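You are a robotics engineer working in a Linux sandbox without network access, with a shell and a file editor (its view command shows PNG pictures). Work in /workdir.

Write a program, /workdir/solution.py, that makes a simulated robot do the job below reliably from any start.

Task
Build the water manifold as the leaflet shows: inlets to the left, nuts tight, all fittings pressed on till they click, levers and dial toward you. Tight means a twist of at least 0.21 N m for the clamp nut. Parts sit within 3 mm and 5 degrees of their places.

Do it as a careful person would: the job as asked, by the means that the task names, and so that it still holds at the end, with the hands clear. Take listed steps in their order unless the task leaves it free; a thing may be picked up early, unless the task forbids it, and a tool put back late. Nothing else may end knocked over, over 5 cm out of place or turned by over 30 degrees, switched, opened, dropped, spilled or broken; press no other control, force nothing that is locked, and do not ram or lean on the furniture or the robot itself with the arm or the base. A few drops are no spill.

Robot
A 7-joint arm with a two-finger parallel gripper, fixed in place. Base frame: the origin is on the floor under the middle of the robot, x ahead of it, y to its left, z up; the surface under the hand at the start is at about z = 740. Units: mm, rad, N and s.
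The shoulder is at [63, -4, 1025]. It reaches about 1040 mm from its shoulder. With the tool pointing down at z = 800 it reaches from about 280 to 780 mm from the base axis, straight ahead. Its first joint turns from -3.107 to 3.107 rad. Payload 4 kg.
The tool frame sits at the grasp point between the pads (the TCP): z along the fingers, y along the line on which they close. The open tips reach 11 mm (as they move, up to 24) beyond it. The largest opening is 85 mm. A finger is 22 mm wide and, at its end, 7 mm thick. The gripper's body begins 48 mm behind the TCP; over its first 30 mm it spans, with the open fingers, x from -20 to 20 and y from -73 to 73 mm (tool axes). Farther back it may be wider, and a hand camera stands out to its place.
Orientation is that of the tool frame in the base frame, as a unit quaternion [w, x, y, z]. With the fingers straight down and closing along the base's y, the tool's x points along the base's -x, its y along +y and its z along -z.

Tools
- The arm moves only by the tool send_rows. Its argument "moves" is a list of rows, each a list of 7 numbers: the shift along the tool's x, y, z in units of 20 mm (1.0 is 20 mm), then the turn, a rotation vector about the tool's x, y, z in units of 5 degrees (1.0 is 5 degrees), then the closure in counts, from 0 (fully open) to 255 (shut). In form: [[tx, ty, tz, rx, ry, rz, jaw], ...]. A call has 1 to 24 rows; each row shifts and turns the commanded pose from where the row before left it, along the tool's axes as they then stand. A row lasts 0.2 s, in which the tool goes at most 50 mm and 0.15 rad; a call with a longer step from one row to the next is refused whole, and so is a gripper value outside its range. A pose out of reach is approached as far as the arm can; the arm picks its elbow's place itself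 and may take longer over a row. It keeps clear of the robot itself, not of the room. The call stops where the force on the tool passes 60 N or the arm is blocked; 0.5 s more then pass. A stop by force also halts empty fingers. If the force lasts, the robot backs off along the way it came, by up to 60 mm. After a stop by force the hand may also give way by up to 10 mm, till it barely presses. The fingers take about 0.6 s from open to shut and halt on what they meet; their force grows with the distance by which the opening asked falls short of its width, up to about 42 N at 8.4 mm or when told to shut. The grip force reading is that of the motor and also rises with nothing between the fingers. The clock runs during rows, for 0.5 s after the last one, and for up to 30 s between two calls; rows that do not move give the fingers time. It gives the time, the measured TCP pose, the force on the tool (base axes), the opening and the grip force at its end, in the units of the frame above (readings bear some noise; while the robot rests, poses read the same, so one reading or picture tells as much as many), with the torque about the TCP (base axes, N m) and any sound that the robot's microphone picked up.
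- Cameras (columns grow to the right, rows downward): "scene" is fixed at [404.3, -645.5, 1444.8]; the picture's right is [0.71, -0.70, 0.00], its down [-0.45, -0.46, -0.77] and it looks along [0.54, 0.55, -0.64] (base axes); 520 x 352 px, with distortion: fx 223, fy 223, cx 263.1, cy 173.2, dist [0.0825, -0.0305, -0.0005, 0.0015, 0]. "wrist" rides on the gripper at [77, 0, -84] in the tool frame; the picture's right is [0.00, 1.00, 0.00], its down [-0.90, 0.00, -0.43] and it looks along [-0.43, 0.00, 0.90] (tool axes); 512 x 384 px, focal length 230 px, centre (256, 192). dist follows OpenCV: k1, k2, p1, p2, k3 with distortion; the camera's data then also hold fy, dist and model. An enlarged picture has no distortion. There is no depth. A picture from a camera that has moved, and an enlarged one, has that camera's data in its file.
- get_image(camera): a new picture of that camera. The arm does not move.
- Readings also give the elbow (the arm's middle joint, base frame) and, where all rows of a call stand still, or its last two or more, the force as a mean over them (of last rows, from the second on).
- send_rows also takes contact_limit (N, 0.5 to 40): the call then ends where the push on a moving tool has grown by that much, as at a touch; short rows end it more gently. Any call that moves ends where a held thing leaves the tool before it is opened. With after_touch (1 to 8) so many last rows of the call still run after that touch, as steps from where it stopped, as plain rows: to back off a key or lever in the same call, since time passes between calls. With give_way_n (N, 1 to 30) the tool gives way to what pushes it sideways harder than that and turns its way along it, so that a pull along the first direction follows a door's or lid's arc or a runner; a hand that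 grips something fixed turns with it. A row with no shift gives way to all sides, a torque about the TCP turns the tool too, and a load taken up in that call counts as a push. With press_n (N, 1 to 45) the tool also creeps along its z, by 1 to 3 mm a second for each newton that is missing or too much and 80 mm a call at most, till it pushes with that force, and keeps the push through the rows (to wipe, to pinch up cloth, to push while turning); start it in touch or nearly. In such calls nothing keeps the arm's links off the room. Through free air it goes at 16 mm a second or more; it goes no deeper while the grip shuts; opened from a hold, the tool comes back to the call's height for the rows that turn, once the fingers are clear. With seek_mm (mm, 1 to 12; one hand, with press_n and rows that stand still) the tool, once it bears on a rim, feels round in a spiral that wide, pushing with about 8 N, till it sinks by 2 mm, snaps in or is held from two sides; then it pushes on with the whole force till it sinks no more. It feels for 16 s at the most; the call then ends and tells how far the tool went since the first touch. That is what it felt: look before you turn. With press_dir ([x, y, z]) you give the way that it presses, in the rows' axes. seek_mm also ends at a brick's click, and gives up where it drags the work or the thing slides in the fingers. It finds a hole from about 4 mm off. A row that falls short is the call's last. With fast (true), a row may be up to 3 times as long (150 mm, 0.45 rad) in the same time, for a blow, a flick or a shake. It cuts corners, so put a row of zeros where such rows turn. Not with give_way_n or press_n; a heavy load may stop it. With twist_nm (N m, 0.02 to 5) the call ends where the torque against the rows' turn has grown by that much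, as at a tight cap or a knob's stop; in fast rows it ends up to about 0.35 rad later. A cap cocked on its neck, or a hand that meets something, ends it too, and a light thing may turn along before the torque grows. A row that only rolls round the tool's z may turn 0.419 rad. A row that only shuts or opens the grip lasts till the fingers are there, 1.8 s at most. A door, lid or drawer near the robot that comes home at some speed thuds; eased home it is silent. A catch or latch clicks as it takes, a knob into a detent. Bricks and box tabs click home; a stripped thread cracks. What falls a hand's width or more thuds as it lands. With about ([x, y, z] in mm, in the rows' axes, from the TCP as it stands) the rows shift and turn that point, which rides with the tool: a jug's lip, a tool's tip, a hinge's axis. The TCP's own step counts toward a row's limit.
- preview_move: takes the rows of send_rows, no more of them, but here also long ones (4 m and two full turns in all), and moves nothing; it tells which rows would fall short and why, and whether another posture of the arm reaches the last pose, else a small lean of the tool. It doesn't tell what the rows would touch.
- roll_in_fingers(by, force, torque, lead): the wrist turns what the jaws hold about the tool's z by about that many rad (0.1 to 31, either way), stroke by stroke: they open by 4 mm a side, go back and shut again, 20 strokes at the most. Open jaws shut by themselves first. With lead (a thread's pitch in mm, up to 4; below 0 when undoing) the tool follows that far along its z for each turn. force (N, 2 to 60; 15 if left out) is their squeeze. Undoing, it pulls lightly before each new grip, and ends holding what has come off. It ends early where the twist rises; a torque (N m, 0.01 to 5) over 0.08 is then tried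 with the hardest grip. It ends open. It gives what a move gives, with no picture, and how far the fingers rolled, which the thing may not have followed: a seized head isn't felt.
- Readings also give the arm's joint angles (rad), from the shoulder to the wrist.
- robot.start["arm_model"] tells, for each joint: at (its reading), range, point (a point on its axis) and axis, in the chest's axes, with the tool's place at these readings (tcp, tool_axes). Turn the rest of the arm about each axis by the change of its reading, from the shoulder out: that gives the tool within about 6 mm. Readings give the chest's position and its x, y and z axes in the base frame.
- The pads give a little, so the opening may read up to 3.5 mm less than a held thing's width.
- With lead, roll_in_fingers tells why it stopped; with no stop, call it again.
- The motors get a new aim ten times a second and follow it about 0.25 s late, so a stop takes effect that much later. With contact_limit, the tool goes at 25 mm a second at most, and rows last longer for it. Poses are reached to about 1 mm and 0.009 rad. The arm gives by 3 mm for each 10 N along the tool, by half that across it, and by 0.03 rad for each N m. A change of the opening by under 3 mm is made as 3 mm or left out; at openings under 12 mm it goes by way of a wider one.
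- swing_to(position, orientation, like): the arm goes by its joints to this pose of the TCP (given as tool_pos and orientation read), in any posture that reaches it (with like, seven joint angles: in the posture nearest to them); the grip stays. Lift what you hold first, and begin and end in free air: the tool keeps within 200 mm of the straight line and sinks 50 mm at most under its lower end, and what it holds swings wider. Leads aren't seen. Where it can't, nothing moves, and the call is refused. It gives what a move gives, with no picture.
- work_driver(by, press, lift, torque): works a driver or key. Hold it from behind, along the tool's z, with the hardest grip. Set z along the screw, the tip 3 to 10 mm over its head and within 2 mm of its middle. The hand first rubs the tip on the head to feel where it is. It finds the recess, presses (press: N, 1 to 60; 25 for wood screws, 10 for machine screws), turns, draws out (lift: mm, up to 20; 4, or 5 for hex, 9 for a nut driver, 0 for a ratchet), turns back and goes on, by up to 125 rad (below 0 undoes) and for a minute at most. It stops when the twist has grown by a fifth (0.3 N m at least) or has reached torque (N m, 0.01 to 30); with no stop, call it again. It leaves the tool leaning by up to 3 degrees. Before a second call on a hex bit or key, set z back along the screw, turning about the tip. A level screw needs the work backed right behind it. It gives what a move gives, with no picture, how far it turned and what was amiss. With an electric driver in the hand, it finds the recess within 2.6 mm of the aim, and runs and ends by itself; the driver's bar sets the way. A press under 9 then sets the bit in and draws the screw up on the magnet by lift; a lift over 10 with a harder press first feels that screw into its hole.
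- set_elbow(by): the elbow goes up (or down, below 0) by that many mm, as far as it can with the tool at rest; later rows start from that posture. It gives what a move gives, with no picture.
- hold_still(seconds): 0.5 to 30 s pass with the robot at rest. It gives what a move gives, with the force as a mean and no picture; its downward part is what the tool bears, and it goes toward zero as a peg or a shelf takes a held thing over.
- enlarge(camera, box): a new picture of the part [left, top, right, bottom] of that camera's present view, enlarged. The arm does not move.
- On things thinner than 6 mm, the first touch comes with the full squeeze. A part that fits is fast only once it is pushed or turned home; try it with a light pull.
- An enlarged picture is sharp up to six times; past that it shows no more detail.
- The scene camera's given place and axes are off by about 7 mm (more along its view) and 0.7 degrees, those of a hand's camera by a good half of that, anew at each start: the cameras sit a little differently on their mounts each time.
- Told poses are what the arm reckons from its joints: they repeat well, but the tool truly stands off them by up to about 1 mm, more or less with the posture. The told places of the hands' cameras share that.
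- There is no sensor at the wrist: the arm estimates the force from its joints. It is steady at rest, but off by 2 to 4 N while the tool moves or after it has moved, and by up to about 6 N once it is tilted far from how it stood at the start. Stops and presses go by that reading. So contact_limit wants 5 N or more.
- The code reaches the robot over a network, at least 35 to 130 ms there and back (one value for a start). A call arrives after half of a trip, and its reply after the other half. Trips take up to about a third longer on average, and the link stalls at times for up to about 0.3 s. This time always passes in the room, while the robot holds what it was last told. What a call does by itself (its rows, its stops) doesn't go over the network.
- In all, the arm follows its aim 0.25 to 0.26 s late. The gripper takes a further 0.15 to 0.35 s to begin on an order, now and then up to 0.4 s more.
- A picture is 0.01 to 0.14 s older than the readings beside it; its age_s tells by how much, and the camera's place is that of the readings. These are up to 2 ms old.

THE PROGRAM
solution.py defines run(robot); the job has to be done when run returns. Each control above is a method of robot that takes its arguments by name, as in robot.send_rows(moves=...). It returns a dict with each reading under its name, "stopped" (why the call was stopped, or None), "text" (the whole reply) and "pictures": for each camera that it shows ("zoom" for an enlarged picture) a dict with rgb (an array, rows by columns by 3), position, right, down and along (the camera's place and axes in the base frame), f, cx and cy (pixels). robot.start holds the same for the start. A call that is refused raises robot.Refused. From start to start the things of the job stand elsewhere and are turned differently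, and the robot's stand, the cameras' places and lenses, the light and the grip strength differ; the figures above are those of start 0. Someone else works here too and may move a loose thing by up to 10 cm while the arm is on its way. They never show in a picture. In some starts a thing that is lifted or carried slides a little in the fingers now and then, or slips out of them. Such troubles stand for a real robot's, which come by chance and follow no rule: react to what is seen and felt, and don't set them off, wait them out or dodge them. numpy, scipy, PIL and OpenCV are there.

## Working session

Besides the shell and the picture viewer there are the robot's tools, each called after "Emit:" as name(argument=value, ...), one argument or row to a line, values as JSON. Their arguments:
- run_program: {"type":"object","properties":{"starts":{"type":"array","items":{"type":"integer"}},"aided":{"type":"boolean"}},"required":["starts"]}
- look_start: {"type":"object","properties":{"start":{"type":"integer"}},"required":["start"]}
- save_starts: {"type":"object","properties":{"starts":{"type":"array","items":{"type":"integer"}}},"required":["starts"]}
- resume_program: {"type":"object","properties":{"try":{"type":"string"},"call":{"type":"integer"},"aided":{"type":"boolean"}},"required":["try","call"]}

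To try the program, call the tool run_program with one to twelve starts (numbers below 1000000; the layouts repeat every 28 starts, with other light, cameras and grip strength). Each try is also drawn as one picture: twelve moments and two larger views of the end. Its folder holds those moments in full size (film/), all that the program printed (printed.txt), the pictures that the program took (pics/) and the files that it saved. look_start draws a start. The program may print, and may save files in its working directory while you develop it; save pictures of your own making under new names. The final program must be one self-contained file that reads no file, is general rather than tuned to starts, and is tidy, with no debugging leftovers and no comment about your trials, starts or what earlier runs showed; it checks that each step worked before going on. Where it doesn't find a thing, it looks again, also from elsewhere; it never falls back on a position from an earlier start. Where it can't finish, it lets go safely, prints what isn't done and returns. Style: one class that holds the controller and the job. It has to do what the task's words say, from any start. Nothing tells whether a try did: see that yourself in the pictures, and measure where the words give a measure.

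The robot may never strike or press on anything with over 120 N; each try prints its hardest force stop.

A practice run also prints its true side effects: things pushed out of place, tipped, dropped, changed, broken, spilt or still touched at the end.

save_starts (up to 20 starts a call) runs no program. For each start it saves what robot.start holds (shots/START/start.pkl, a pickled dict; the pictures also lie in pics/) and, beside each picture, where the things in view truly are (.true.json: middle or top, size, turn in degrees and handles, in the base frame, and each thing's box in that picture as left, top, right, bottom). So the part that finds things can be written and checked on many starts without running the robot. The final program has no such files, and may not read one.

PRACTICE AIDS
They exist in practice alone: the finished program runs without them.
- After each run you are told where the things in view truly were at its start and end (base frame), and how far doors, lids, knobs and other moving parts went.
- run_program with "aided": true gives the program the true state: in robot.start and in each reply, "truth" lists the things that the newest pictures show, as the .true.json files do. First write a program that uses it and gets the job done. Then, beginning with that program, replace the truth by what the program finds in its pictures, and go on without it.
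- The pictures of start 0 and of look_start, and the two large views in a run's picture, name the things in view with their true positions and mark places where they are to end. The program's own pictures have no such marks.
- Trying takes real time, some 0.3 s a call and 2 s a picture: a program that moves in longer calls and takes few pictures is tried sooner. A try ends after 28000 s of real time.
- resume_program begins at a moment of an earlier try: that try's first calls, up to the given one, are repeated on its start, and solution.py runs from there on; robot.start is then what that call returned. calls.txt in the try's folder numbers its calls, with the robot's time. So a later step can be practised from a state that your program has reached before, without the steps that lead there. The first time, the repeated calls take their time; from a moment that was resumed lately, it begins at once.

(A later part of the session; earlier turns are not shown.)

```bash
cd /workdir; sed -n 420,740p dev/main.py
```

```text
        """The table reaches at least as far as the things on it, and no wall stands between them and the robot."""
        corners = np.vstack([apply(thing.pose, thing.kind.form.corners) for thing in self.things])
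        self.top = ConvexHull(corners[corners[:, 2] < self.table + 30, :2]).equations
        self.room = ConvexHull(np.vstack([corners[:, :2], self.axis + (0, 150), self.axis - (0, 150)])).equations

    def inset(self, points):
        """How far points lie inside the known table top."""
        return -np.max(points[..., :2] @ self.top[:, :2].T + self.top[:, 2], axis=-1)

    def seek(self, kind):
        """Looks again for what has gone astray: where it was last, then all over the table."""
        while self.lost and self.missing():
            where = self.lost[-1].middle
            self.set_jaw(85)
            out = np.clip(np.linalg.norm(where[:2]) - 20, 420, 640)
            self.travel(turn(Z, np.clip(heading(where), -60, 75)) @ hand_at((out, 0, SURVEY_HEIGHT), 0, 25))
            self.find(self.overview(), where, (320, 320))
            self.lost.pop()
        self.lost = []
        for plan in SURVEYS:
            if not any(thing.loose for thing in self.named(kind.name)):
                self.find(self.survey(**plan))
        if not any(thing.loose for thing in self.named(kind.name)):
            raise RuntimeError(f"no {kind.name} is to be found")

    def watch(self, target):
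        """Checks on a thing and its neighbours before the hand goes down to it."""
        views, where = self.look_at(target.kind, target.pose), target.middle
        plain = views[0]
        for thing in [thing for thing in self.things if thing.loose]:
            if thing is target:
                pose, found = self.fit(thing.kind, thing.pose, views[-1:], skip=thing)
                thing.seen = plain
            elif np.linalg.norm(thing.middle - where) < 200 and self.share_shown(plain, thing.kind, thing.pose) > 0.9:
                pose, found = thing.pose, self.fit(thing.kind, thing.pose, [plain], reaches=(4, 2), skip=thing)[1] + 0.3
            else:
                continue
            if found > (0.45 if thing.kind.long else 0.72):
                self.place(thing, pose)
            else:
                LOG("LOST", thing.kind.name, thing.middle, found, thing is target)  #D
                self.lose(thing)
        if self.lost:
            self.find(views, where, (220, 220))

    def measure_grasp(self, views):
        """Finds how the thing sits between the fingers, also where it has slid."""
        kind, pose = self.held.kind, self.pose @ self.grasp
        frame = hand_at(apply(pose, self.hold.centre), heading(self.pose[:3, 1]) + 90)
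        roll = 5 if "valve" in kind.name else 0.01
        firm, slid = (BAR_IN_HAND, BAR_SLID) if "bar" in kind.name else (IN_HAND, SLID)
        best, found = self.fit(kind, pose, views, (*firm, roll), (4, 3, 1.5, 1), self.held, frame)
        for drop, tilt in product((0, 5, 10), (0, 12, -12)):
            start = shift(0, 0, -drop) @ frame @ turn(Y, tilt) @ inverse(frame) @ pose
            other, share = self.fit(kind, start, views, (*slid, roll), (6, 4, 2, 1), self.held, frame)
            if share > found + 0.04:
                best, found = other, share
            if found > 0.75:
                break
        LOG("grasp", kind.name, untwist(inverse(frame) @ best @ inverse(pose) @ frame), found)  #D
        self.grasp = inverse(self.pose) @ best
        return found

    # ------------------------------------------------------------ planning

    def gap(self, form, pose, skip=(), most=22.0):
        """The distance from a shape to the nearest thing."""
        corners, back = apply(pose, form.corners), inverse(pose)
        low, high, least = corners.min(0) - 2 * most, corners.max(0) + 2 * most, most
        for thing in self.things:
            if any(thing is other for other in skip) or np.any(thing.low > high) or np.any(thing.high < low):
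                continue
            points = apply(back, thing.cloud)
            beyond = np.maximum(form.corners.min(0) - points, points - form.corners.max(0)).max(1)
            points = points[beyond < least + thing.kind.berth]
            if len(points):
                least = min(least, distance(form, points).min() - thing.kind.berth)
        return least

    def burden(self, hand, width, opening, thing):
        """What speaks against having the hand at a pose round a thing: infinite where it cannot be there."""
        form = hand_form(width, opening)
        corners = apply(hand, form.corners)
        body = corners[form.corners[:, 2] < -40, 2].min() - self.table
        outside = np.max(corners[:, :2] @ self.room[:, :2].T + self.room[:, 2])
        if body < 9 or corners[:, 2].min() < self.table - 1 or outside > 120:
            return np.inf
        postures = [joints_for(self.arm, hand)]
        if postures[0] is None:
            return np.inf
        hover = self.hover(hand)
        postures += [joints_for(self.arm, pose) for pose in (hover, hand @ shift(0, 0, -45), shift(0, 0, 25) @ hand)]
        if any(posture is None for posture in postures):
            return np.inf
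        gap = min(self.gap(form, hand, [thing], 15), self.gap(form, hover, [thing], 25) - 10)
        if gap < 0.5:
            return np.inf
        strain = np.maximum(np.abs(postures[0][[4, 6]]) - (1.2, 1.8), 0).sum() + max(0.4 - postures[0][5], 0) * 4
        failures = sum(np.abs(hand - other)[:3].sum(0) @ (30, 30, 30, 0.15) < 25 for other in self.blocked)
        return 5 * failures + 15 / gap + 20 / (body - 8) + 0.3 / min(map(slack, postures)) + 2 * strain + max(outside - 50, 0) / 20

    def holds(self, thing, pose, rest=None, most=BEARABLE):
        """The holds by which a thing can be put in or, given a way to rest, be set down like that; best first."""
        cloud, queue = apply(pose, thing.kind.cloud), []
        lowest = cloud[:, 2].min() + 2.5 if cloud[:, 2].min() > self.table + 5 else self.table + 1.5
        for index, hold in enumerate(holds_of(thing.kind, pose, lowest, rest is None)):
            after = hold.hand if rest is None else rest @ inverse(pose) @ hold.hand
            leans = np.degrees(np.arccos(np.clip([-hold.hand[2, 2], -after[2, 2]], -1, 1)))
            if leans[1] < (67 if after[2, 0] > 0 else 56) and abs(after[2, 1]) < 0.5:
                turning = np.degrees(np.arccos(np.clip(hold.hand[:3, 1] @ self.pose[:3, 1], -1, 1)))
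                hold.cost += leans.max() / 15 + 10 * abs(after[2, 1]) + min(turning, 30) / 100
                queue.append((hold.cost, index, False, hold))
        heapq.heapify(queue)
        while queue:
            _, index, rated, hold = heapq.heappop(queue)
            if rated:
                yield hold
            elif distance(hand_form(hold.width + 3, hold.opening), apply(inverse(hold.hand), cloud)).min() > 0.2:
                burden = self.burden(hold.hand, hold.width, hold.opening, thing)
                if burden < most:
                    hold.cost += burden - 1
                    heapq.heappush(queue, (hold.cost, index, True, hold))

    def within_reach(self, thing, pose):
        return next(self.holds(thing, pose, pose, EASY), None) is not None

    def direct(self, thing, pose, step, most=BEARABLE):
        """A plan to put a thing in straight from a pose, or None."""
        base, best = self.named(step.base)[0], None
        ahead = heading(base.pose[:2, 3] - self.axis)
        for hold in islice(self.holds(thing, pose, None, most), 24 if thing.kind.period == 360 else 3):
            if best and hold.cost + 1.5 > best.cost:
                break
            for yaw in range(0, 360, max(thing.kind.period, 30)):
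                seat = step.seat @ turn(Z, yaw)
                hand = base.pose @ seat @ inverse(pose) @ hold.hand
                burden = self.burden(hand, hold.width, round(hold.width + 8), thing)
                cost = hold.cost + burden + abs(wrap(heading(hand[:3, 0]) - ahead)) / 200
                if burden < BEARABLE and (best is None or cost < best.cost):
                    best = Record(thing=thing, hold=hold, seat=seat, spot=None, cost=cost)
        return best

    def spots(self, thing, near, shun=None):
        """Free places on the table within easy reach, best first."""
        grid = np.stack(np.meshgrid(np.arange(-100, 800, 20), np.arange(-700, 800, 20)), -1).reshape(-1, 2)
        out = np.linalg.norm(grid - self.axis, axis=1)
        inside = self.inset(grid)
        others = np.vstack([other.cloud[::4, :2] for other in self.things if other is not thing])
        free = cKDTree(others).query(grid)[0]
        cost = (np.linalg.norm(grid - near[:2], axis=1) / 200 + np.abs(out - 520) / 100
                + np.maximum(110 - free, 0) / 20 + np.maximum(90 - inside, 0) / 30)
        cost[(out < 330) | (out > 680) | (inside < 25) | (free < 38)] = np.inf
        for used in self.used[:-1]:
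            cost += np.linalg.norm(grid - used[:2], axis=1) < 50
        if shun is not None:
            cost[np.linalg.norm(grid - shun.middle[:2], axis=1) < 170] = np.inf
        while cost.min() < np.inf:
            spot = grid[np.argmin(cost)]
            cost[np.linalg.norm(grid - spot, axis=1) < 45] = np.inf
            yield spot

    def setting(self, spot, grasp, hold):
        """The hand's pose that sets a thing on a spot, or just over it where the fingertips are in the way."""
        hand = spot @ inverse(grasp)
        dip = self.table + 0.7 - apply(hand, hand_form(hold.width, hold.opening).corners)[:, 2].min()
        return shift(0, 0, np.clip(dip, 0, 6)) @ hand

    def set_downs(self, thing, grasp, hold, rest, spots):
        """Poses on the table to which the hand can bring a thing, resting in a given way."""
        middle, form = apply(rest, thing.kind.form.middle) * (1, 1, 0), thing.kind.form
        for spot in spots:
            poses = [shift(*spot, self.table) @ turn(Z, yaw) @ shift(*-middle) @ rest for yaw in range(0, 360, 30)]
            costs = [self.burden(self.setting(pose, grasp, hold), hold.width, hold.opening, thing) for pose in poses]
            for cost, pose in sorted(zip(costs, poses), key=lambda option: option[0]):
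                if cost < EASY and self.inset(apply(pose, form.corners)).min() > 0 and self.gap(form, pose, [thing]) > 20:
                    yield pose

    def staged(self, thing, pose, rest, useful=lambda pose: True, shun=None, ahead=False):
        """A plan to set a thing down in a useful pose, or None. A look ahead asks for more room and tries less."""
        spots = list(islice(self.spots(thing, apply(pose, thing.kind.form.middle), shun), 3 if ahead else 14))
        for hold in islice(self.holds(thing, pose, rest, EASY if ahead else BEARABLE), 2 if ahead else 4):
            spot = next(filter(useful, self.set_downs(thing, inverse(hold.hand) @ pose, hold, rest, spots)), None)
            if spot is not None:
                return Record(thing=thing, hold=hold, seat=None, spot=spot)
        return None

    def ready(self, thing, step, pose):
        """Tells whether a thing can easily be put in from a pose, be it after standing it up."""
        if upright(pose):
            return self.direct(thing, pose, step, EASY)
        return self.staged(thing, pose, UPRIGHT, partial(self.ready, thing, step), ahead=True)

    @staticmethod
    def rests_of(kind, pose):
        """The ways in which a thing can rest, the nearest to a pose first."""
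        return sorted(kind.rests, key=lambda rest: -rest[2, :3] @ pose[2, :3])

    def raking(self, thing, useful):
        """A plan to draw a thing with the fingertips to a useful pose, or None."""
        outward, form = heading(thing.middle[:2] - self.axis), thing.kind.form
        along = heading(thing.pose[:3, np.argmax(np.ptp(form.corners, axis=0))])
        yaws = along + np.array((90, -90)) if thing.kind.long else outward + np.arange(0, 360, 30)
        opening = 40 if thing.kind.long else 14
        touching = min(4, self.gap(form, thing.pose, [thing]) - 0.5)
        for yaw, pull in product(sorted(yaws, key=lambda yaw: abs(wrap(yaw - outward))), (40, 70, 20, 100, 130, 160)):
            back = turn(Z, yaw)[:3, 0]
            way = [shift(*(-part * back)) for part in np.linspace(0, pull + 10, 8)]
            end = shift(*(-pull * back)) @ thing.pose
            if (self.inset(apply(end, form.middle)) < 40 and abs(wrap(yaw - outward)) > 30
                    or any(self.gap(form, step @ thing.pose, [thing]) < touching for step in way[1:])
                    or not useful(end)):
                continue
            for lean in (15, 0, 25, 35, 45):
                slant = back + np.tan(np.radians(lean)) * Z
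                foot = np.r_[thing.middle[:2], thing.low[2] + 2.5]
                edge = foot + back * (np.max((thing.cloud - foot) @ slant) + 6)
                hand = hand_at(edge, yaw, lean) @ shift(11, 0, -fingertip(opening))
                if all(self.burden(step @ hand, opening, opening, thing) < BEARABLE for step in way):
                    return Record(thing=thing, hold=Record(hand=hand, opening=opening), seat=None, spot=None,
                                  pull=-(pull + 6) * back, end=end)
        return None

    def plan(self, step):
        """What to do next toward a step: put a part in, stand one up, fetch one or clear the way to one."""
        parts = sorted((thing for thing in self.named(step.kind.name) if thing.loose),
                       key=lambda thing: np.linalg.norm(thing.middle - self.pose[:3, 3]))

        def options():
            for thing in parts:
                yield self.direct(thing, thing.pose, step)
            for thing in parts:
                if not upright(thing.pose):
                    yield self.staged(thing, thing.pose, UPRIGHT, partial(self.ready, thing, step))
            for thing in parts:
                for rest in self.rests_of(thing.kind, thing.pose)[:2]:
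                    yield self.staged(thing, thing.pose, rest, partial(self.ready, thing, step))
            for thing, rest in product(parts, step.kind.rests):
                if rest[2, 2] > thing.pose[2, 2] + 0.5:
                    yield self.staged(thing, thing.pose, rest)
            for thing in parts:
                if not self.within_reach(thing, thing.pose):
                    yield self.raking(thing, partial(self.within_reach, thing))
                elif thing.kind.long and upright(thing.pose):
                    yield self.raking(thing, partial(self.ready, thing, step))
            for thing in parts:
                others = [(np.linalg.norm(other.cloud - thing.middle, axis=1).min(), other)
                          for other in self.things if other.loose and other is not thing]
                for apart, other in sorted(others, key=lambda item: item[0]):
                    if apart < 170:
                        yield self.staged(other, other.pose, self.rests_of(other.kind, other.pose)[0], shun=thing)
            for thing in parts:
                yield self.staged(thing, thing.pose, self.rests_of(thing.kind, thing.pose)[0])

        plan = next(filter(None, options()), None)
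        if plan is None:
            raise RuntimeError(f"no {step.kind.name} can be taken from where it lies")
        return plan

    # ------------------------------------------------------------ handling

    def pick(self, thing, hold):
        self.set_jaw(hold.opening)
        self.move(hold.hand @ shift(0, 0, -45), within=0.6)
        self.touch(hold.hand, limit=8, stride=5)
        if self.off(hold.hand) < 4:
            self.touch(hold.hand, limit=8)
        if self.off(hold.hand) > 3:
            LOG("BLOCKED", untwist(inverse(hold.hand) @ self.pose))  #D
            self.blocked.append(hold.hand)
            raise InterruptedError
        self.set_jaw(0)
        LOG("pick", thing.kind.name, self.opening, untwist(inverse(hold.hand) @ self.pose))  #D
        if not -3.5 < self.opening - hold.width < 3.5:
            self.set_jaw(hold.opening)
            raise InterruptedError
        grasp = inverse(self.pose) @ thing.pose
        centre = apply(grasp, hold.centre)
        if thing.kind.long:
            across = max([*grasp[:3, :2].T, *-grasp[:3, :2].T], key=lambda axis: axis[1])
            grasp = shift(*centre) @ turn(np.cross(across, Y), np.degrees(1)) @ shift(*-centre) @ grasp
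        self.held, self.hold, self.grasp = thing, hold, shift(0, -centre[1], 0) @ grasp
        self.move(shift(0, 0, 25) @ self.pose, stride=12)

    def let_go(self, opening):
        """Opens the fingers and backs off to where the camera sees the thing."""
        thing, self.held = self.held, None
        self.place(thing, self.pose @ self.grasp)
        self.set_jaw(opening)
        hover = self.hover(self.pose)
        self.move(self.pose @ shift(0, 0, -40), stride=15)
        self.move(hover)

    def put_down(self, spot, anyhow=False):
        thing = self.held
        self.used.append(spot[:3, 3])
        self.travel(shift(0, 0, 42) @ self.setting(spot, self.grasp, self.hold))
        self.measure_grasp(self.look_at(thing.kind, self.pose @ self.grasp)[-1:])
        hand = self.setting(spot, self.grasp, self.hold)
        if self.burden(hand, self.hold.width, self.hold.opening, thing) == np.inf and not anyhow:
            raise InterruptedError
        self.move(shift(0, 0, 22) @ hand, within=1.0)
        rest = self.force
        self.touch(shift(0, 0, 4) @ hand, limit=6, stride=5)
        if self.off(hand) > 7 and not anyhow:
            raise InterruptedError
        self.touch(shift(0, 0, -0.7) @ hand, limit=6, stride=1.5)
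        LOG("down", untwist(self.pose @ inverse(hand))[3:], self.pose[:3, 3] - hand[:3, 3], self.force - rest)  #D
        self.relax(rest)
        self.let_go(self.hold.opening)
        self.place(thing, spot)

    def put_aside(self):
        """Sets what the hand holds down on a free spot, in whichever way it can."""
        thing = self.held
        spots = list(islice(self.spots(thing, thing.middle), 20))
        for rest in self.rests_of(thing.kind, self.pose @ self.grasp):
            for spot in self.set_downs(thing, self.grasp, self.hold, rest, spots):
                return self.put_down(spot, anyhow=True)
        self.put_down(thing.pose, anyhow=True)

    def rake(self, plan):
```

```bash
cd /workdir; sed -n 740,1010p dev/main.py
```

```text
    def rake(self, plan):
        self.set_jaw(plan.hold.opening)
        self.move(plan.hold.hand @ shift(0, 0, -45), within=0.6)
        self.touch(plan.hold.hand, limit=8, stride=5)
        self.touch(plan.hold.hand, limit=8)
        if self.off(plan.hold.hand) > 3:
            raise InterruptedError
        start = self.pose
        for part in np.linspace(0, 1, int(np.linalg.norm(plan.pull) / 30) + 2)[1:]:
            self.touch(shift(*(part * plan.pull)) @ plan.hold.hand, limit=15, stride=5)
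        drawn = self.pose[:3, 3] - start[:3, 3] - plan.pull
        self.place(plan.thing, shift(*drawn[:2]) @ plan.end)
        hover = self.hover(self.pose)
        self.move(shift(*(-4 * unit(plan.pull) + 20 * Z)) @ self.pose, stride=12)
        self.move(hover)

    def aim(self, step, seat):
        """Measures the held part and what takes it in the same pictures. Gives the hand's pose with the part home."""
        base, thing = self.named(step.base)[0], self.held
        views = self.look_at(thing.kind, self.pose @ self.grasp, base.pose @ seat)
        self.measure_grasp(views[-1:])
        pose, found = self.fit(base.kind, base.pose, views, SEATED, (3, 1.5, 1), base,
                               shift(*apply(base.pose, seat[:3, 3])))
        LOG("aim", step.kind.name, (pose @ seat)[:3, 3], (pose @ seat - base.pose @ seat)[:3, 3], found)  #D
        hand = (pose if found > 0.4 else base.pose) @ seat @ inverse(self.grasp)
        if hand[2, 2] > -0.98 or self.burden(hand, self.hold.width, round(self.hold.width + 8), thing) == np.inf:
            raise InterruptedError
        return hand

    def wiggle(self, reach):
        """Presses lightly and circles, so that what rests on a rim finds its way in."""
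        angles = np.linspace(0, 4 * np.pi, 24)
        radii = reach * np.minimum(1, np.minimum(0.4 * angles, 2 * angles[::-1]))
        way = np.zeros((24, 7))
        way[:, [0, 1, 5]] = radii[:, None] * np.c_[np.cos(angles) / 20, np.sin(angles) / 20, np.sin(1.5 * angles) / 15]
        self.send(np.diff(way, axis=0) + self.jaw * np.eye(7)[6], press_n=9)

    def enter(self, step, seat):
        """Lowers the held part into or onto its seat till it meets resistance.

        Gives the hand's pose with the part home, and the force reading from before the touch."""
        hand = self.named(step.base)[0].pose @ seat @ inverse(self.grasp)
        self.travel(shift(0, 0, step.entry + 60) @ hand)
        fitting = step.base != "board"
        needed = 2.0 if fitting or step.kind.name == "nut" else step.entry - 3.0
        for dx, dy in ((0, 0), (0, 0), (-1, 0), (0, 1), (0, -1), (1, 0), (-1, 1), (1, -1), (-1, -1), (1, 1)):
            self.move(shift(0, 0, step.entry + (55 if fitting else 12)) @ hand, stride=20, within=1.0)
            hand = self.aim(step, seat) @ shift(dx, dy)
            self.move(shift(0, 0, step.entry + 9) @ hand, stride=15, within=1.0)
            self.move(shift(0, 0, step.entry + 3) @ hand, stride=10, within=0.3)
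            rest = self.force
            self.touch(shift(0, 0, -2.5) @ hand, limit=12 if fitting else 7, stride=2)
            for reach in () if fitting else (1.5, 2.5, 3.5):
                if self.pose[2, 3] > hand[2, 3] + step.entry - needed:
                    LOG("wiggle", reach, hand[2, 3] + step.entry - self.pose[2, 3], untwist(inverse(hand) @ self.pose))  #D
                    self.wiggle(reach)
            depth = hand[2, 3] + step.entry - self.pose[2, 3]
            LOG("enter", step.kind.name, (dx, dy), depth, step.entry, self.pose[:2, 3] - hand[:2, 3], self.force - rest)  #D
            if depth > needed:
                return hand, rest
            self.move(shift(0, 0, depth + 6) @ self.pose, stride=8)
        raise InterruptedError

    def press(self, hand, rest, pivot, loads):
        """Pushes a fitting on, ever harder, and rocks it about its socket, till it clicks."""
        for most in loads:
            for _ in range(20):
                load = self.force - rest
                if self.clicked or load[2] > most:
                    break
                if self.pose[2, 3] < hand[2, 3] - 5:
                    return
                self.nudge((*(0.7 * (hand[:2, 3] - self.pose[:2, 3]) + 0.2 * load[:2]), -2.5))
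            for axis in (3, 4, 5):
                LOG("press", most, axis, self.pose[2, 3] - hand[2, 3], self.force - rest, self.clicked)  #D
                if self.clicked:
                    return
                sway = np.outer((1, 1, 0, -1, -1, -1, -1, 0, 1, 1, 0), np.eye(6)[axis] / 5)
                self.send(np.c_[sway, np.full(len(sway), self.jaw)], about=[0, 0, float(pivot)])

    def push_on(self, hand, rest):
        """Presses the held fitting home and lets it go."""
        thing, opening = self.held, round(self.hold.width + 8)
        home = hand @ self.grasp
        by_friction = thing.kind.name == "cap"
        self.press(hand, rest, self.grasp[2, 3] - 6, (24,) if by_friction else (26, 34, 42, 48))
        thing.loose = not self.clicked
        self.relax(rest)
        if not self.clicked and not by_friction:
            self.move(shift(0, 0, SOCKET_DEPTH + 30) @ hand, stride=4)
            raise InterruptedError
        self.let_go(opening)
        if not self.clicked:
            height = thing.kind.form.corners[:, 2].max()
            hand = hand_at(apply(home, (0, 0, height + fingertip(0))), heading(hand[:3, 0]))
            self.set_jaw(0)
            self.move(shift(0, 0, SOCKET_DEPTH + 3) @ hand, within=0.5)
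            rest = self.force
            self.touch(hand, stride=2)
            self.press(hand, rest, fingertip(0) + height - 6, (30, 40, 48))
            thing.loose = not self.clicked
            self.relax(rest)
            self.move(shift(0, 0, HOVER) @ hand)
        self.place(thing, home)

    def tighten(self, hand, rest):
        """Runs the held nut down its stud till it is tight."""
        self.relax(rest, keep=2)
        thing, self.held = self.held, None
        home, wrist = hand @ self.grasp, self.joints[6]
        for _ in range(8):
            reply = self.call("roll_in_fingers", by=31, lead=THREAD_LEAD, torque=NUT_TORQUE)
            LOG("roll", self.pose[2, 3] - hand[2, 3], reply["stopped"], reply["fingers rolled"])  #D
            if "torque" in (reply["stopped"] or ""):
                thing.loose = False
                break
        self.jaw = float(np.clip(3 * (85 - self.opening), 0, 255))
        self.place(thing, home)
        self.move(shift(0, 0, 25) @ self.pose, stride=12)
        self.move(shift(0, 0, HOVER - 25) @ self.pose)
        self.move(*(self.pose @ turn(Z, np.degrees(self.joints[6] - wrist) * part) for part in (0.5, 1)))

    def inspect(self, thing, step, seat):
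        """Looks at a part that was put in. Gives its shift and turn from its seat, or None if it isn't there."""
        base = self.named(step.base)[0]
        views = self.look_at(thing.kind, thing.pose)
        seen, _ = self.fit(base.kind, base.pose, views, SEATED, (2, 1), base, shift(*apply(base.pose, seat[:3, 3])))
        spread = (2, 2, 2, 0.5, 0.5, 1, 0.01) if thing.kind.long else ON_SPIGOT
        turns = range(0, 60, 15) if thing.kind.name == "nut" else (0,)
        pose, found = max((self.fit(thing.kind, seen @ seat @ turn(Z, yaw), views[-1:], spread, skip=thing) for yaw in turns),
                          key=lambda fit: fit[1])
        error = inverse(seen @ seat) @ pose
        LOG("inspect", thing.kind.name, untwist(error), found)  #D
        if found < 0.4:
            return None
        self.place(thing, base.pose @ seat @ error)
        return untwist(error)

    def true_up(self, thing, step, within):
        """Turns a valve on its spigot till its lever is within so many degrees of facing the robot."""
        for _ in range(4):
            error = self.inspect(thing, step, step.seat)
            hold = next(self.holds(thing, thing.pose), None)
            if error is None or hold is None or abs(error[5]) < within:
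                return
            self.set_jaw(hold.opening)
            self.travel(self.hover(hold.hand))
            self.move(hold.hand @ shift(0, 0, -45), within=0.6)
            self.touch(hold.hand @ shift(0, 0, -1), limit=8, stride=5)
            self.set_jaw(0)
            self.move(self.pose @ turn(Z, error[5]))
            self.set_jaw(hold.opening)
            self.move(self.pose @ shift(0, 0, -HOVER), stride=20)

    def put_in(self, step, seat):
        """Puts the held part in, makes it fast and checks that it sits as it should."""
        thing, self.clicked = self.held, False
        hand, rest = self.enter(step, seat)
        if step.base != "board":
            self.push_on(hand, rest)
        elif thing.kind.name == "nut":
            self.tighten(hand, rest)
        else:
            self.relax(rest)
            self.let_go(round(self.hold.width + 8))
        if "valve" in thing.kind.name and not thing.loose:
            self.true_up(thing, step, 2.2)
            return
        error = self.inspect(thing, step, seat)
        if thing.kind.long and error is not None and np.abs(error[:3]).max() < 2.8 and np.abs(error[3:]).max() < 3:
            thing.loose = False
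            self.place(thing, self.named(step.base)[0].pose @ seat @ twist(error * (1, 1, 0, 0, 0, 1)))

    def seated(self, step):
        """The part that a step has put in, or None."""
        home = apply(self.named(step.base)[0].pose, step.seat[:3, 3])
        return next((thing for thing in self.named(step.kind.name)
                     if not thing.loose and np.linalg.norm(thing.pose[:3, 3] - home) < 20), None)

    def advance(self, step):
        """Does the next thing toward a step. Tells whether the step was found done."""
        if self.seated(step):
            return True
        for _ in range(6):
            self.seek(step.kind)
            plan = self.plan(step)
            hover = self.hover(plan.hold.hand)
            DEV.plan(self, plan)  #D
            if self.still and plan.thing.seen is self.plain and self.off(hover) < 15:
                break
            if self.off(hover) > 10:
                self.set_jaw(max(self.opening, plan.hold.opening))
                self.travel(hover)
            self.watch(plan.thing)
        else:
            raise InterruptedError
        if plan.seat is None and plan.spot is None:
            self.rake(plan)
        else:
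            self.pick(plan.thing, plan.hold)
            DEV.drop(self)  #D
            if plan.seat is None:
                self.put_down(plan.spot)
            else:
                self.put_in(step, plan.seat)
        return False

    def back_away(self):
        """Gets the hand out from among the things after a move went wrong."""
        if self.pose[2, 3] < self.table + 150:
            way = shift(0, 0, 60) @ self.pose if self.held else self.pose @ shift(0, 0, -70)
            with suppress(InterruptedError):
                self.move(way, stride=15)

    def persist(self, action, times):
        """Repeats an action till it tells of success, and backs away whenever it goes wrong."""
        for _ in range(times):
            try:
                if self.held:
                    self.put_aside()
                if action():
                    return True
            except (InterruptedError, self.robot.Refused):
                DEV.trouble()  #D
                self.back_away()
        return False

    def do_step(self, step):
        self.used, self.blocked = [], []
        if not self.persist(partial(self.advance, step), 24):
            raise RuntimeError(f"the {step.kind.name} would not go in")

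    def review(self):
        """Takes a last look at each lever, as the valves turn freely on their spigots."""
        for step in STEPS:
            if "valve" in step.kind.name:
                valve = self.seated(step)
                self.travel(hand_at(apply(valve.pose, (0, 0, 60 + HOVER)), heading(valve.pose[:3, 0]) - 90))
                self.true_up(valve, step, 3.0)
        return True

    def withdraw(self):
        self.travel(turn(Z, 15) @ hand_at((480, 0, SURVEY_HEIGHT), 0, 25))
        return True

    def build(self):
        done = 0
        try:
            if not self.persist(self.take_stock, 3):
                raise RuntimeError("the table could not be surveyed")
            for step in STEPS:
                DEV.step(self, done)  #D
                if DEV.stress and DEV.tolerant(self, step): continue  #D
                self.do_step(step)
                done += 1
            self.persist(self.review, 2)
        except RuntimeError as trouble:
            DEV.trouble()  #D
            print(f"Not finished: {trouble}. Still to be put in:", ", ".join(step.kind.name for step in STEPS[done:]))
        self.persist(self.withdraw, 3)


def run(robot):
    ManifoldBuilder(robot).build()
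    DEV.end()  #D
```

```bash
cd /workdir; cat dev/arm.py dev/parts.py dev/devlog.py
```

```text
# ---------------------------------------------------------------- the arm

def pose_of(position, orientation):
    pose = shift(*position)
    pose[:3, :3] = Rotation.from_quat(np.roll(orientation, -1)).as_matrix()
    return pose


def hand_at(point, yaw, lean=0.0):
    """The tool pointing down, camera toward yaw, its fingers leaning toward the camera's side."""
    return shift(*point) @ turn(Z, yaw) @ turn(X, 180) @ turn(Y, lean)


def fingertip(opening):
    """How far the fingertips stand beyond the TCP."""
    return np.sqrt(57.5 ** 2 - (opening / 2 - 5.5) ** 2) - 33


def arm_of(start):
    model = start["arm_model"]
    chest = shift(*start["chest position"])
    chest[:3, :3] = np.array(start["chest axes"]).T
    arm = Record(at=np.array(model["at"]), points=apply(chest, model["point"]),
                 axes=unit(np.array(model["axis"]) @ chest[:3, :3].T),
                 tool=pose_of(start["tool_pos"], start["orientation"]))
    arm.upper, arm.fore = (np.linalg.norm(arm.points[i + 2] - arm.points[i]) for i in (1, 3))
    arm.wrist = apply(inverse(arm.tool), arm.points[5])
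    return arm


def forward(arm, joints):
    """The tool's pose, and a point and the axis of each joint."""
    moved, points, axes = np.eye(4), [], []
    for point, axis, angle in zip(arm.points, arm.axes, np.degrees(joints - arm.at)):
        points.append(apply(moved, point))
        axes.append(moved[:3, :3] @ axis)
        moved = moved @ turn(axis, angle)
        moved[:3, 3] = points[-1] - moved[:3, :3] @ point
    return moved @ arm.tool, np.array(points), np.array(axes)


def slack(joints):
    """How far a posture is from the nearest end of the joints' working ranges, in rad."""
    return min(np.min(joints - (-3.0, -2.2, -1, 0.15, -2.2, 0.05, -3.0)),
               np.min((3.0, 2.2, 1, 2.53, 2.2, 2.04, 3.0) - joints))


def joints_for(arm, pose):
    """The elbow-up posture for a pose of the tool, or None where it is out of reach."""
    wrist = apply(pose, arm.wrist)
    aim = wrist - (*arm.points[0, :2], arm.points[1, 2])
    if np.linalg.norm(aim) > arm.upper + arm.fore - 5:
        return None
    for _ in range(3):
        bend = np.arccos(np.clip((aim @ aim - arm.upper ** 2 - arm.fore ** 2) / (2 * arm.upper * arm.fore), -1, 1))
        pitch = np.arctan2(np.hypot(*aim[:2]), aim[2]) - np.arctan2(arm.fore * np.sin(bend),
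                                                                   arm.upper + arm.fore * np.cos(bend))
        joints = np.array([np.arctan2(aim[1], aim[0]), pitch, 0, bend, 0, 0, 0])
        straight, points, axes = forward(arm, joints)
        aim = aim + wrist - points[5]
    basis = np.array([np.cross(axes[5], axes[4]), axes[5], axes[4]])
    m = basis @ pose[:3, :3] @ straight[:3, :3].T @ basis.T
    joints[4:] = (np.arctan2(m[1, 2], m[0, 2]), np.arccos(np.clip(m[2, 2], -1, 1)),
                  np.arctan2(m[2, 1], -m[2, 0]) * np.sign(axes[4] @ axes[6]))
    return joints if slack(joints) > 0 else None


# ---------------------------------------------------------------- the things of the job

PITCH = 44.0            # between the spigots of a bar
SPIGOT_TOP = 45.0       # over the underside of a bar
SOCKET_DEPTH = 16.0     # of a fitting that has clicked home
BOARD_HALF = (75, 180)
BOARD_TOP = 10.0        # this and the next four: over the table
SADDLE_FLOOR = 23.8
POST_TOP = 45.5
STRAP_SEAT = 49.8
STUD_TOP = 75.0
UPRIGHT = np.eye(4)


def board_solids():
    solids = [block("wood", (-75, 75), (-180, 180), (0, BOARD_TOP))]
    for side in (1, -1):
        at, wide = shift(0, 150 * side), (-10, 10)
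        upright = at @ turn(X, 90)
        middle = [(-26, 23.3), (26, 23.3), (26, 42), (24, POST_TOP), (-24, POST_TOP), (-26, 42)]
        solids += [block("black", (-70, 70), wide, (BOARD_TOP, 23.3), at), prism("black", middle, *wide, at=upright),
                   rod("steel", 4, POST_TOP, STUD_TOP, at=at)]
        for end in (1, -1):
            post = np.array([(54, 23.3), (70, 23.3), (70, POST_TOP), (56, POST_TOP), (54, 42)]) * (end, 1)
            solids += [prism("black", post, *wide, at=upright),
                       rod("steel", 2.8, POST_TOP, 58.5, at=at @ shift(62 * end), sides=16),
                       rod("steel", 3.6, BOARD_TOP, 10.8, at=shift(66 * end, 171 * side), sides=16)]
    return solids


def spigot_at(index):
    """The top of a bar's spigot, counted from the inlet."""
    return shift(0, (2.5 - index) * PITCH, SPIGOT_TOP)


def bar_solids(colour):
    inlet = shift(0, 0, 13) @ turn(X, -90)
    solids = [block(colour, (-12.5, 12.5), (-168, 168), (0, 25.6)), rod("brass", 11.4, 168, 176, at=inlet, sides=6),
              rod("brass", 8.7, 176, 194, at=inlet)]
    solids += [block(colour, (-16, 16), (133.3 * end, 138.5 * end), (0.5, 25.5)) for end in (1, -1)]
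    for at in map(spigot_at, range(6)):
        solids += [rod("red" if colour == "red" else "copper", 7.3, -19.4, -1, at=at), rod("copper", 7.3, -1, 0, 0.87, at),
                   rod("black", 5.5, 0, 0.1, at=at)]
    return solids


def valve_solids(colour):
    return [rod(colour, 12.5, 0, 15.8), rod("brass", 12.5, 15.8, 18.8), rod(colour, 12.5, 18.8, 35.7),
            rod(colour, 12.5, 35.7, 38, 0.83), rod(colour, 5, 38, 41), rod("brass", 6.4, 41, 53),
            rod("brass", 6.4, 53, 58, 0.85), rod("brass", 4.2, 11, 18.8, at=shift(0, 0, 29) @ turn(Y, -90)),
            block(colour, (-24.6, -18.8), (-4.3, 4.3), (17.7, 40.1))]


def gauge_solids():
    dial = shift(0, 0, 47) @ turn(Y, -90)
    return [rod("black", 12.4, 0, 21), rod("brass", 6, 21, 28, sides=6), rod("black", 20, -8.7, 8.7, at=dial),
            rod("white", 17, 8.7, 8.75, at=dial)]


def strap_solids():
    holes = [rod("hole", radius, 10, 10.05, at=shift(x)) for x, radius in ((0, 4.7), (62, 3.6), (-62, 3.6))]
    return [block("steel", (-72, 72), (-11, 11), (0, 10))] + holes


def nut_solids():
    section = [turn(Z, 60 * k)[:2, :2] @ (14.3, side) for k in range(6) for side in (-6, 6)]
    return [prism("black", section, 0, 18)]


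def cap_solids():
    return [rod("white", 12.5, 0, 23.7), rod("white", 12.5, 23.7, 26, 0.84), rod("hole", 7.5, -0.05, 0)]


def leaflet_solids():
    return [block("paper", (0, 3), (-210, 210), (0, 297), at=turn(Y, 24))]


def cloud_of(form, spacing):
    """Points that cover a shape: its edges, and its faces as seen from the six sides."""
    lengths = np.linalg.norm(form.ends[:, 1] - form.ends[:, 0], axis=1)
    points = [np.linspace(*ends, int(length / spacing) + 2) for ends, length in zip(form.ends, lengths)]
    low, high = form.corners.min(0), form.corners.max(0)
    for axis in range(3):
        lines = [np.arange(low[k], high[k], spacing) if k != axis else [form.middle[k]] for k in range(3)]
        sheet = np.stack(np.meshgrid(*lines), -1).reshape(-1, 3)
        for eye in form.middle + 1e4 * np.outer((1, -1), np.eye(3)[axis]):
            hit, depth = cast(form, eye, sheet - eye)
            points.append(eye + (sheet - eye)[hit >= 0] * depth[hit >= 0, None])
    points = np.vstack(points)
    return points[np.unique(np.round(points / (0.7 * spacing)), axis=0, return_index=True)[1]]


def pinch(centre, axis, width, depths, around=False, final=False, cost=0.0):
    """A place for the pads. They close along the axis, or anywhere around it. depths: how far the tips go past the
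    centre, at least and at most. A final pinch is one by which the thing can be put in."""
    return Record(centre=centre, axis=axis, width=width, depths=depths, around=around, final=final, cost=cost)


def lying(height, middle, pitch, roll):
    """A fitting on its side, its top toward x."""
    return shift(0, 0, height) @ turn(Y, pitch) @ turn(Z, roll) @ shift(0, 0, -middle)


def kind_of(name, solids, keys, pinches=(), usual=(UPRIGHT,), upset=(), period=360, count=1, spacing=3.0, berth=0.0):
    """keys weigh the paints that give a thing away; usual and upset are the ways in which it rests as laid out and
    after a fall; berth is the extra room that the hand leaves it."""
    form = shape(solids)
    return Record(name=name, form=form, keys=keys, pinches=pinches, usual=usual, rests=[*usual, *upset], period=period,
                  count=count, cloud=cloud_of(form, spacing), berth=berth, long=form.radius > 60)


def bar_kind(colour):
    pinches = [pinch((0, y, 13), X, 25.5, (-3, depth), final=True, cost=abs(y) / 8 + (4 - depth) / 6)
               for y in (0, 25, -25) for depth in (4, -1)]
    pinches += [pinch((0, y, 39.5), Y, 14.6, (2, 6), cost=5) for y in (PITCH / 2, -PITCH / 2)]
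    return kind_of(f"{colour} bar", bar_solids(colour), {colour: 0.55, "brass": 0.15}, pinches,
                   upset=[lying(16, 13, 90, roll) for roll in (0, 180)])


def valve_kind(colour, count):
    pinches = [pinch((0, 0, 50), Z, 13, (10.5, 10.5), around=True, final=True),
               pinch((0, 0, 52.5), Z, 13, (4, 7), around=True), pinch((0, 0, 50), Z, 13, (1, 2), around=True, cost=2),
               pinch((0, 0, 4), Z, 25, (4, 9), around=True, cost=1), pinch((0, 0, 4), Z, 25, (1, 1), around=True, cost=4),
               pinch((0, 0, 29), Z, 58, (2, 9), cost=-1), pinch((0, 0, 29), Z, 58, (-2, -1), cost=3)]
    usual = [lying(12.5, 29, 90, roll) for roll in (108.5, -108.5)]
    return kind_of(f"{colour} valve", valve_solids(colour), {colour: 0.5, "brass": 0.2}, pinches, usual, [UPRIGHT],
                   count=count)


KINDS = {kind.name: kind for kind in (
    kind_of("board", board_solids(), dict(wood=0.55, black=0.2), period=180, spacing=4.0),
    bar_kind("red"),
    bar_kind("blue"),
    kind_of("leaflet", leaflet_solids(), {}, spacing=12.0, berth=12.0),
    valve_kind("red", 4),
    valve_kind("blue", 5),
    kind_of("gauge", gauge_solids(), dict(black=0.55, brass=0.1), usual=[lying(11.3, 33.5, 94.4, 180)],
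            upset=[lying(11.3, 33.5, 94.4, 0), UPRIGHT], pinches=[
        pinch((0, 0, 40), X, 17.4, (17.5, 17.5), final=True), pinch((0, 0, 47), X, 40, (-2, 6), around=True),
        pinch((0, 0, 10), Z, 24.8, (2, 5), around=True, cost=2), pinch((0, 0, 33.5), Z, 67, (-2, 8), cost=2)]),
    kind_of("nut", nut_solids(), dict(black=0.55), period=60, count=2, upset=[lying(15.5, 9, 90, 0)], pinches=[
        pinch((0, 0, 9), Z, 31, (-3, 3), around=True, final=True), pinch((0, 0, 12), Z, 31, (0, 1), around=True, cost=1)]),
    kind_of("cap", cap_solids(), dict(white=0.4), period=10, count=2,
            upset=[lying(12.5, 13, 90, 0), lying(13, 13, 180, 0)], pinches=[
        pinch((0, 0, 13), Z, 25, (1, 5), around=True, final=True)]),
    kind_of("strap", strap_solids(), dict(hole=0.35), period=180, count=2, pinches=[
        pinch((x, 0, 5), Y, 22, (-7, 3.5), final=True, cost=abs(x) / 10) for x in (0, 20, -20)]),
)}


def step_of(name, base, seat, entry):
    """One part of the build: its seat on the thing that takes it, and how far above the seat the two first meet."""
    return Record(kind=KINDS[name], base=base, seat=seat, entry=entry)


def fittings(name, bar, spigots):
    return [step_of(name, bar, spigot_at(index) @ shift(0, 0, -SOCKET_DEPTH), SOCKET_DEPTH) for index in spigots]


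# The leaflet's steps. On the board x points away from the robot and y to its left.
STEPS = [step_of("red bar", "board", shift(40, 0, SADDLE_FLOOR), POST_TOP - SADDLE_FLOOR),
         step_of("blue bar", "board", shift(-40, 0, SADDLE_FLOOR), POST_TOP - SADDLE_FLOOR),
         *(step_of("strap", "board", shift(0, y, STRAP_SEAT), STUD_TOP - STRAP_SEAT) for y in (150, -150)),
         *(step_of("nut", "board", shift(0, y, STRAP_SEAT + 10), STUD_TOP - STRAP_SEAT - 10) for y in (150, -150)),
         *fittings("red valve", "red bar", (0, 1, 3, 4)),
         *fittings("cap", "red bar", (2, 5)),
         *fittings("blue valve", "blue bar", (0, 1, 2, 4, 5)),
         *fittings("gauge", "blue bar", (3,))]


@lru_cache(maxsize=None)
def hand_form(inner, opening):
    """The room that the hand takes as it comes along its z, with what the pads sweep from the opening down to inner."""
    tip, half, rear = fingertip(opening), opening / 2, -200
    swing = heading((half - 4.9, tip + 32.3)) - heading((37.6, 43.3))
    out, up = (30.6, -83.4) + turn(Z, swing)[:2, :2] @ (31.5, -3.8)
    link = [(half + 2, tip - 6), (half + 7, tip - 6), (half + 30, tip - 46), (half + 32.5, tip - 51), (out + 5, up + 5),
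            (out + 7, up), (out + 7, rear), (half + 2, rear)]
    link = np.array(link)[ConvexHull(link).vertices]
    solids = [rod("black", 47, -330, -92, sides=8), block("black", (-62, -20), (-21, 21), (rear, -85)),
              block("black", (20, 104), (-16, 16), (rear, -77)), block("black", (40, 80), (-46, 46), (rear, -138)),
              block("black", (-20, 20), (-half - 20, half + 20), (-92, -48))]
    for side in (1, -1):
        solids += [block("black", (-11, 11), (side * inner / 2, side * (half + 7.3)), (tip - 38, fingertip(inner))),
                   prism("black", link * (side, 1), -13, 13, at=turn(Z, 90) @ turn(X, 90)),
                   block("black", (-20, 20), (side * (half + 2), side * (half + 16)), (-48, tip - 38))]
    return shape(solids)


def upright(pose):
    return pose[2, 2] > 0.95


def holds_of(kind, pose, lowest, final):
    """The ways in which the hand could take a thing from above, with the fingertips no lower than a height."""
    for grip in kind.pinches:
        if final and not (grip.final and upright(pose)):
            continue
        centre, axis = apply(pose, grip.centre), pose[:3, :3] @ grip.axis
        if grip.around and abs(axis[2]) > 0.9:
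            yaws = [(heading(pose[:3, 1]) + 90 + a, 0.5 * abs(np.sin(np.radians(a)))) for a in range(0, 360, 15)]
        elif grip.around or abs(axis[2]) < 0.2:
            yaws = [(heading(axis) + a + (0 if grip.around else 90), 0.0) for a in (0, 180)]
        else:
            continue
        for lean in (0,) if final else (0, 15, -15, 25, -25, 35, -35, 45, 55):
            room = (centre[2] - lowest - 11 * abs(np.sin(np.radians(lean)))) / np.cos(np.radians(lean))
            if room >= grip.depths[0]:
                onward = shift(0, 0, min(room, grip.depths[1]) - fingertip(grip.width))
                for yaw, askew in yaws:
                    hand = hand_at(centre, yaw, lean) @ onward
                    for spare, cost in ((15, 0.0), (7, 1.0)):
                        yield Record(hand=hand, width=grip.width, opening=min(round(grip.width + spare), 85),
                                     centre=grip.centre, cost=grip.cost + askew + cost)
import os,time,pickle,traceback,sys
cv2.setNumThreads(1)
def _fmt(x):
    if isinstance(x,(float,np.floating)): return '%.2f'%x
    if isinstance(x,np.ndarray): return '['+' '.join('%.1f'%v for v in x.ravel())+']'
    if isinstance(x,(list,tuple)): return '('+' '.join(_fmt(v) for v in x)+')'
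    return str(x)
def LOG(*a):
    with open('log.txt','a') as f: f.write('#%d %ds p%d '%(DEV.n,DEV.t,DEV.pics)+' '.join(_fmt(x) for x in a)+'\n')
class DEV:
    n=0;t=0;pics=0;t0=time.time();fits=0;charts=0;troubles=0;stop_at=99;draw=True
    known=('t','tool_pos','orientation','force','ft_torque','opening','finger_force','joint angles','elbow','chest position','chest axes','mean force','fingers rolled','strokes')
    def call(s,control,args,reply):
        DEV.n+=1;DEV.t=reply.get('t',DEV.t)
        r={k:v for k,v in reply.items() if k!='pictures'}
        r['pictures']={k:{**p,'rgb':cv2.imencode('.png',p['rgb'])[1]} for k,p in (reply.get('pictures') or {}).items() if control in('get_image','enlarge')}
        if r['pictures']: DEV.pics+=1
        if DEV.n==1: pickle.dump(s.robot.start,open('rec.pkl','wb'))
        with open('rec.pkl','ab') as f: pickle.dump((control,args,r),f)
        heard=[l for l in reply.get('text','').splitlines() if l.startswith('heard')]
        if heard or (reply.get('stopped') and 'contact_limit' not in args and control!='roll_in_fingers'): LOG('  >',control,reply['stopped'],heard,s.force)
    def fit(s,kind,pose,views,values,found):
        if not DEV.draw: return
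        v=views[-1];line=outline(kind.form,inverse(v.pose)@pose,v,s.hiders(v,kind.form,pose,None) if 0 else ())
        im=v.rgb.copy()
        for p in line.pixels: cv2.circle(im,tuple(np.round(p*16).astype(int)),8,(0,255,0),-1,cv2.LINE_8,4)
        cv2.putText(im,'%s %.2f #%d'%(kind.name,found,DEV.n),(4,14),0,.5,(255,255,0))
        os.makedirs('fits',exist_ok=True);DEV.fits+=1
        cv2.imwrite('fits/%04d_%03d_%s_%02d.jpg'%(DEV.n,DEV.fits,kind.name.replace(' ',''),found*100),im[...,::-1])
    def chart(s,ch):
        t=ch.tones;im=np.clip(150*np.exp(t[...,:1])*(1+np.dstack([1.5*t[...,1]-t[...,2],-1.5*t[...,1]-t[...,2],2*t[...,2]])),0,255).astype('u1').copy()
        cv2.drawContours(im,cv2.findContours((~ch.free&(ch.source>=0)).astype('u1'),0,1)[0],-1,(0,255,0),1)
        DEV.charts+=1;cv2.imwrite('chart%d.jpg'%DEV.charts,im[...,::-1])
    def plan(s,p):
        h=p.hold.hand;LOG('plan',p.thing.kind.name,p.thing.middle,'mount' if p.seat is not None else 'rake' if p.spot is None else ('to',p.spot[:3,3],'up' if upright(p.spot) else 'lying'),'yaw %d lean %d'%(heading(h[:3,1])+90,np.degrees(np.arccos(min(1,-h[2,2])))),'w',p.hold.opening,'q',s.joints[[2,4,5,6]])
    stress=0;rng=None;dropped=0
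    def drop(s):
        if DEV.rng is None: DEV.rng=np.random.default_rng(int(abs(s.named('board')[0].pose[1,3])*100))
        r=DEV.rng;t=s.held
        if DEV.dropped>=1 or r.random()>DEV.stress*(.35 if 'valve' in t.kind.name else 1): return
        DEV.dropped+=1;B=s.named('board')[0].pose;over=r.random()<.4 and 'bar' not in t.kind.name
        for _ in range(30):
            p=apply(B,(r.uniform(-80,80),r.uniform(-170,170),0)) if over else t.middle+np.r_[r.uniform(-60,60,2),0]
            if s.inset(p)<70 and not over: continue
            for h in (50,80,110,140,170):
                g=shift(*(np.r_[p[:2],s.table+h]-apply(s.pose@s.grasp,t.kind.form.middle)))@s.pose@turn(Y if not t.kind.long else X,r.uniform(-35,35))
                if joints_for(s.arm,g) is not None and s.room_at(g)>10: break
            else: continue
            s.travel(g);s.held=None;s.place(t,s.pose@s.grasp);s.set_jaw(min(85,s.hold.width+25));s.call('hold_still',seconds=1);s.lose(t);LOG('FORCED',t.kind.name,'board' if over else 'table',t.middle)
            raise InterruptedError
    def tolerant(s,step):
        DEV.dropped=0
        try: s.do_step(step)
        except RuntimeError:
            DEV.trouble()
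            if 'bar' in step.kind.name: raise
        return True
    def trouble():
        DEV.troubles+=1;LOG('TROUBLE',repr(sys.exc_info()[1])[:200],[(f.name,f.lineno) for f in traceback.extract_tb(sys.exc_info()[2])][-4:])
    def step(s,i):
        LOG('== step',i,STEPS[i].kind.name,'cpu',time.process_time())
        pickle.dump({**{k:v for k,v in s.__dict__.items() if k not in('robot','plain')},'things':[Record(**{**t.__dict__,'seen':None}) for t in s.things]},open('state%d.pkl'%i,'wb'))
        if i>=DEV.stop_at: raise RuntimeError('dev stop')
    def end():
        LOG('end');print('troubles',DEV.troubles,'calls',DEV.n,'t',int(DEV.t),'cpu',int(time.process_time()),'wall',int(time.time()-DEV.t0))
```

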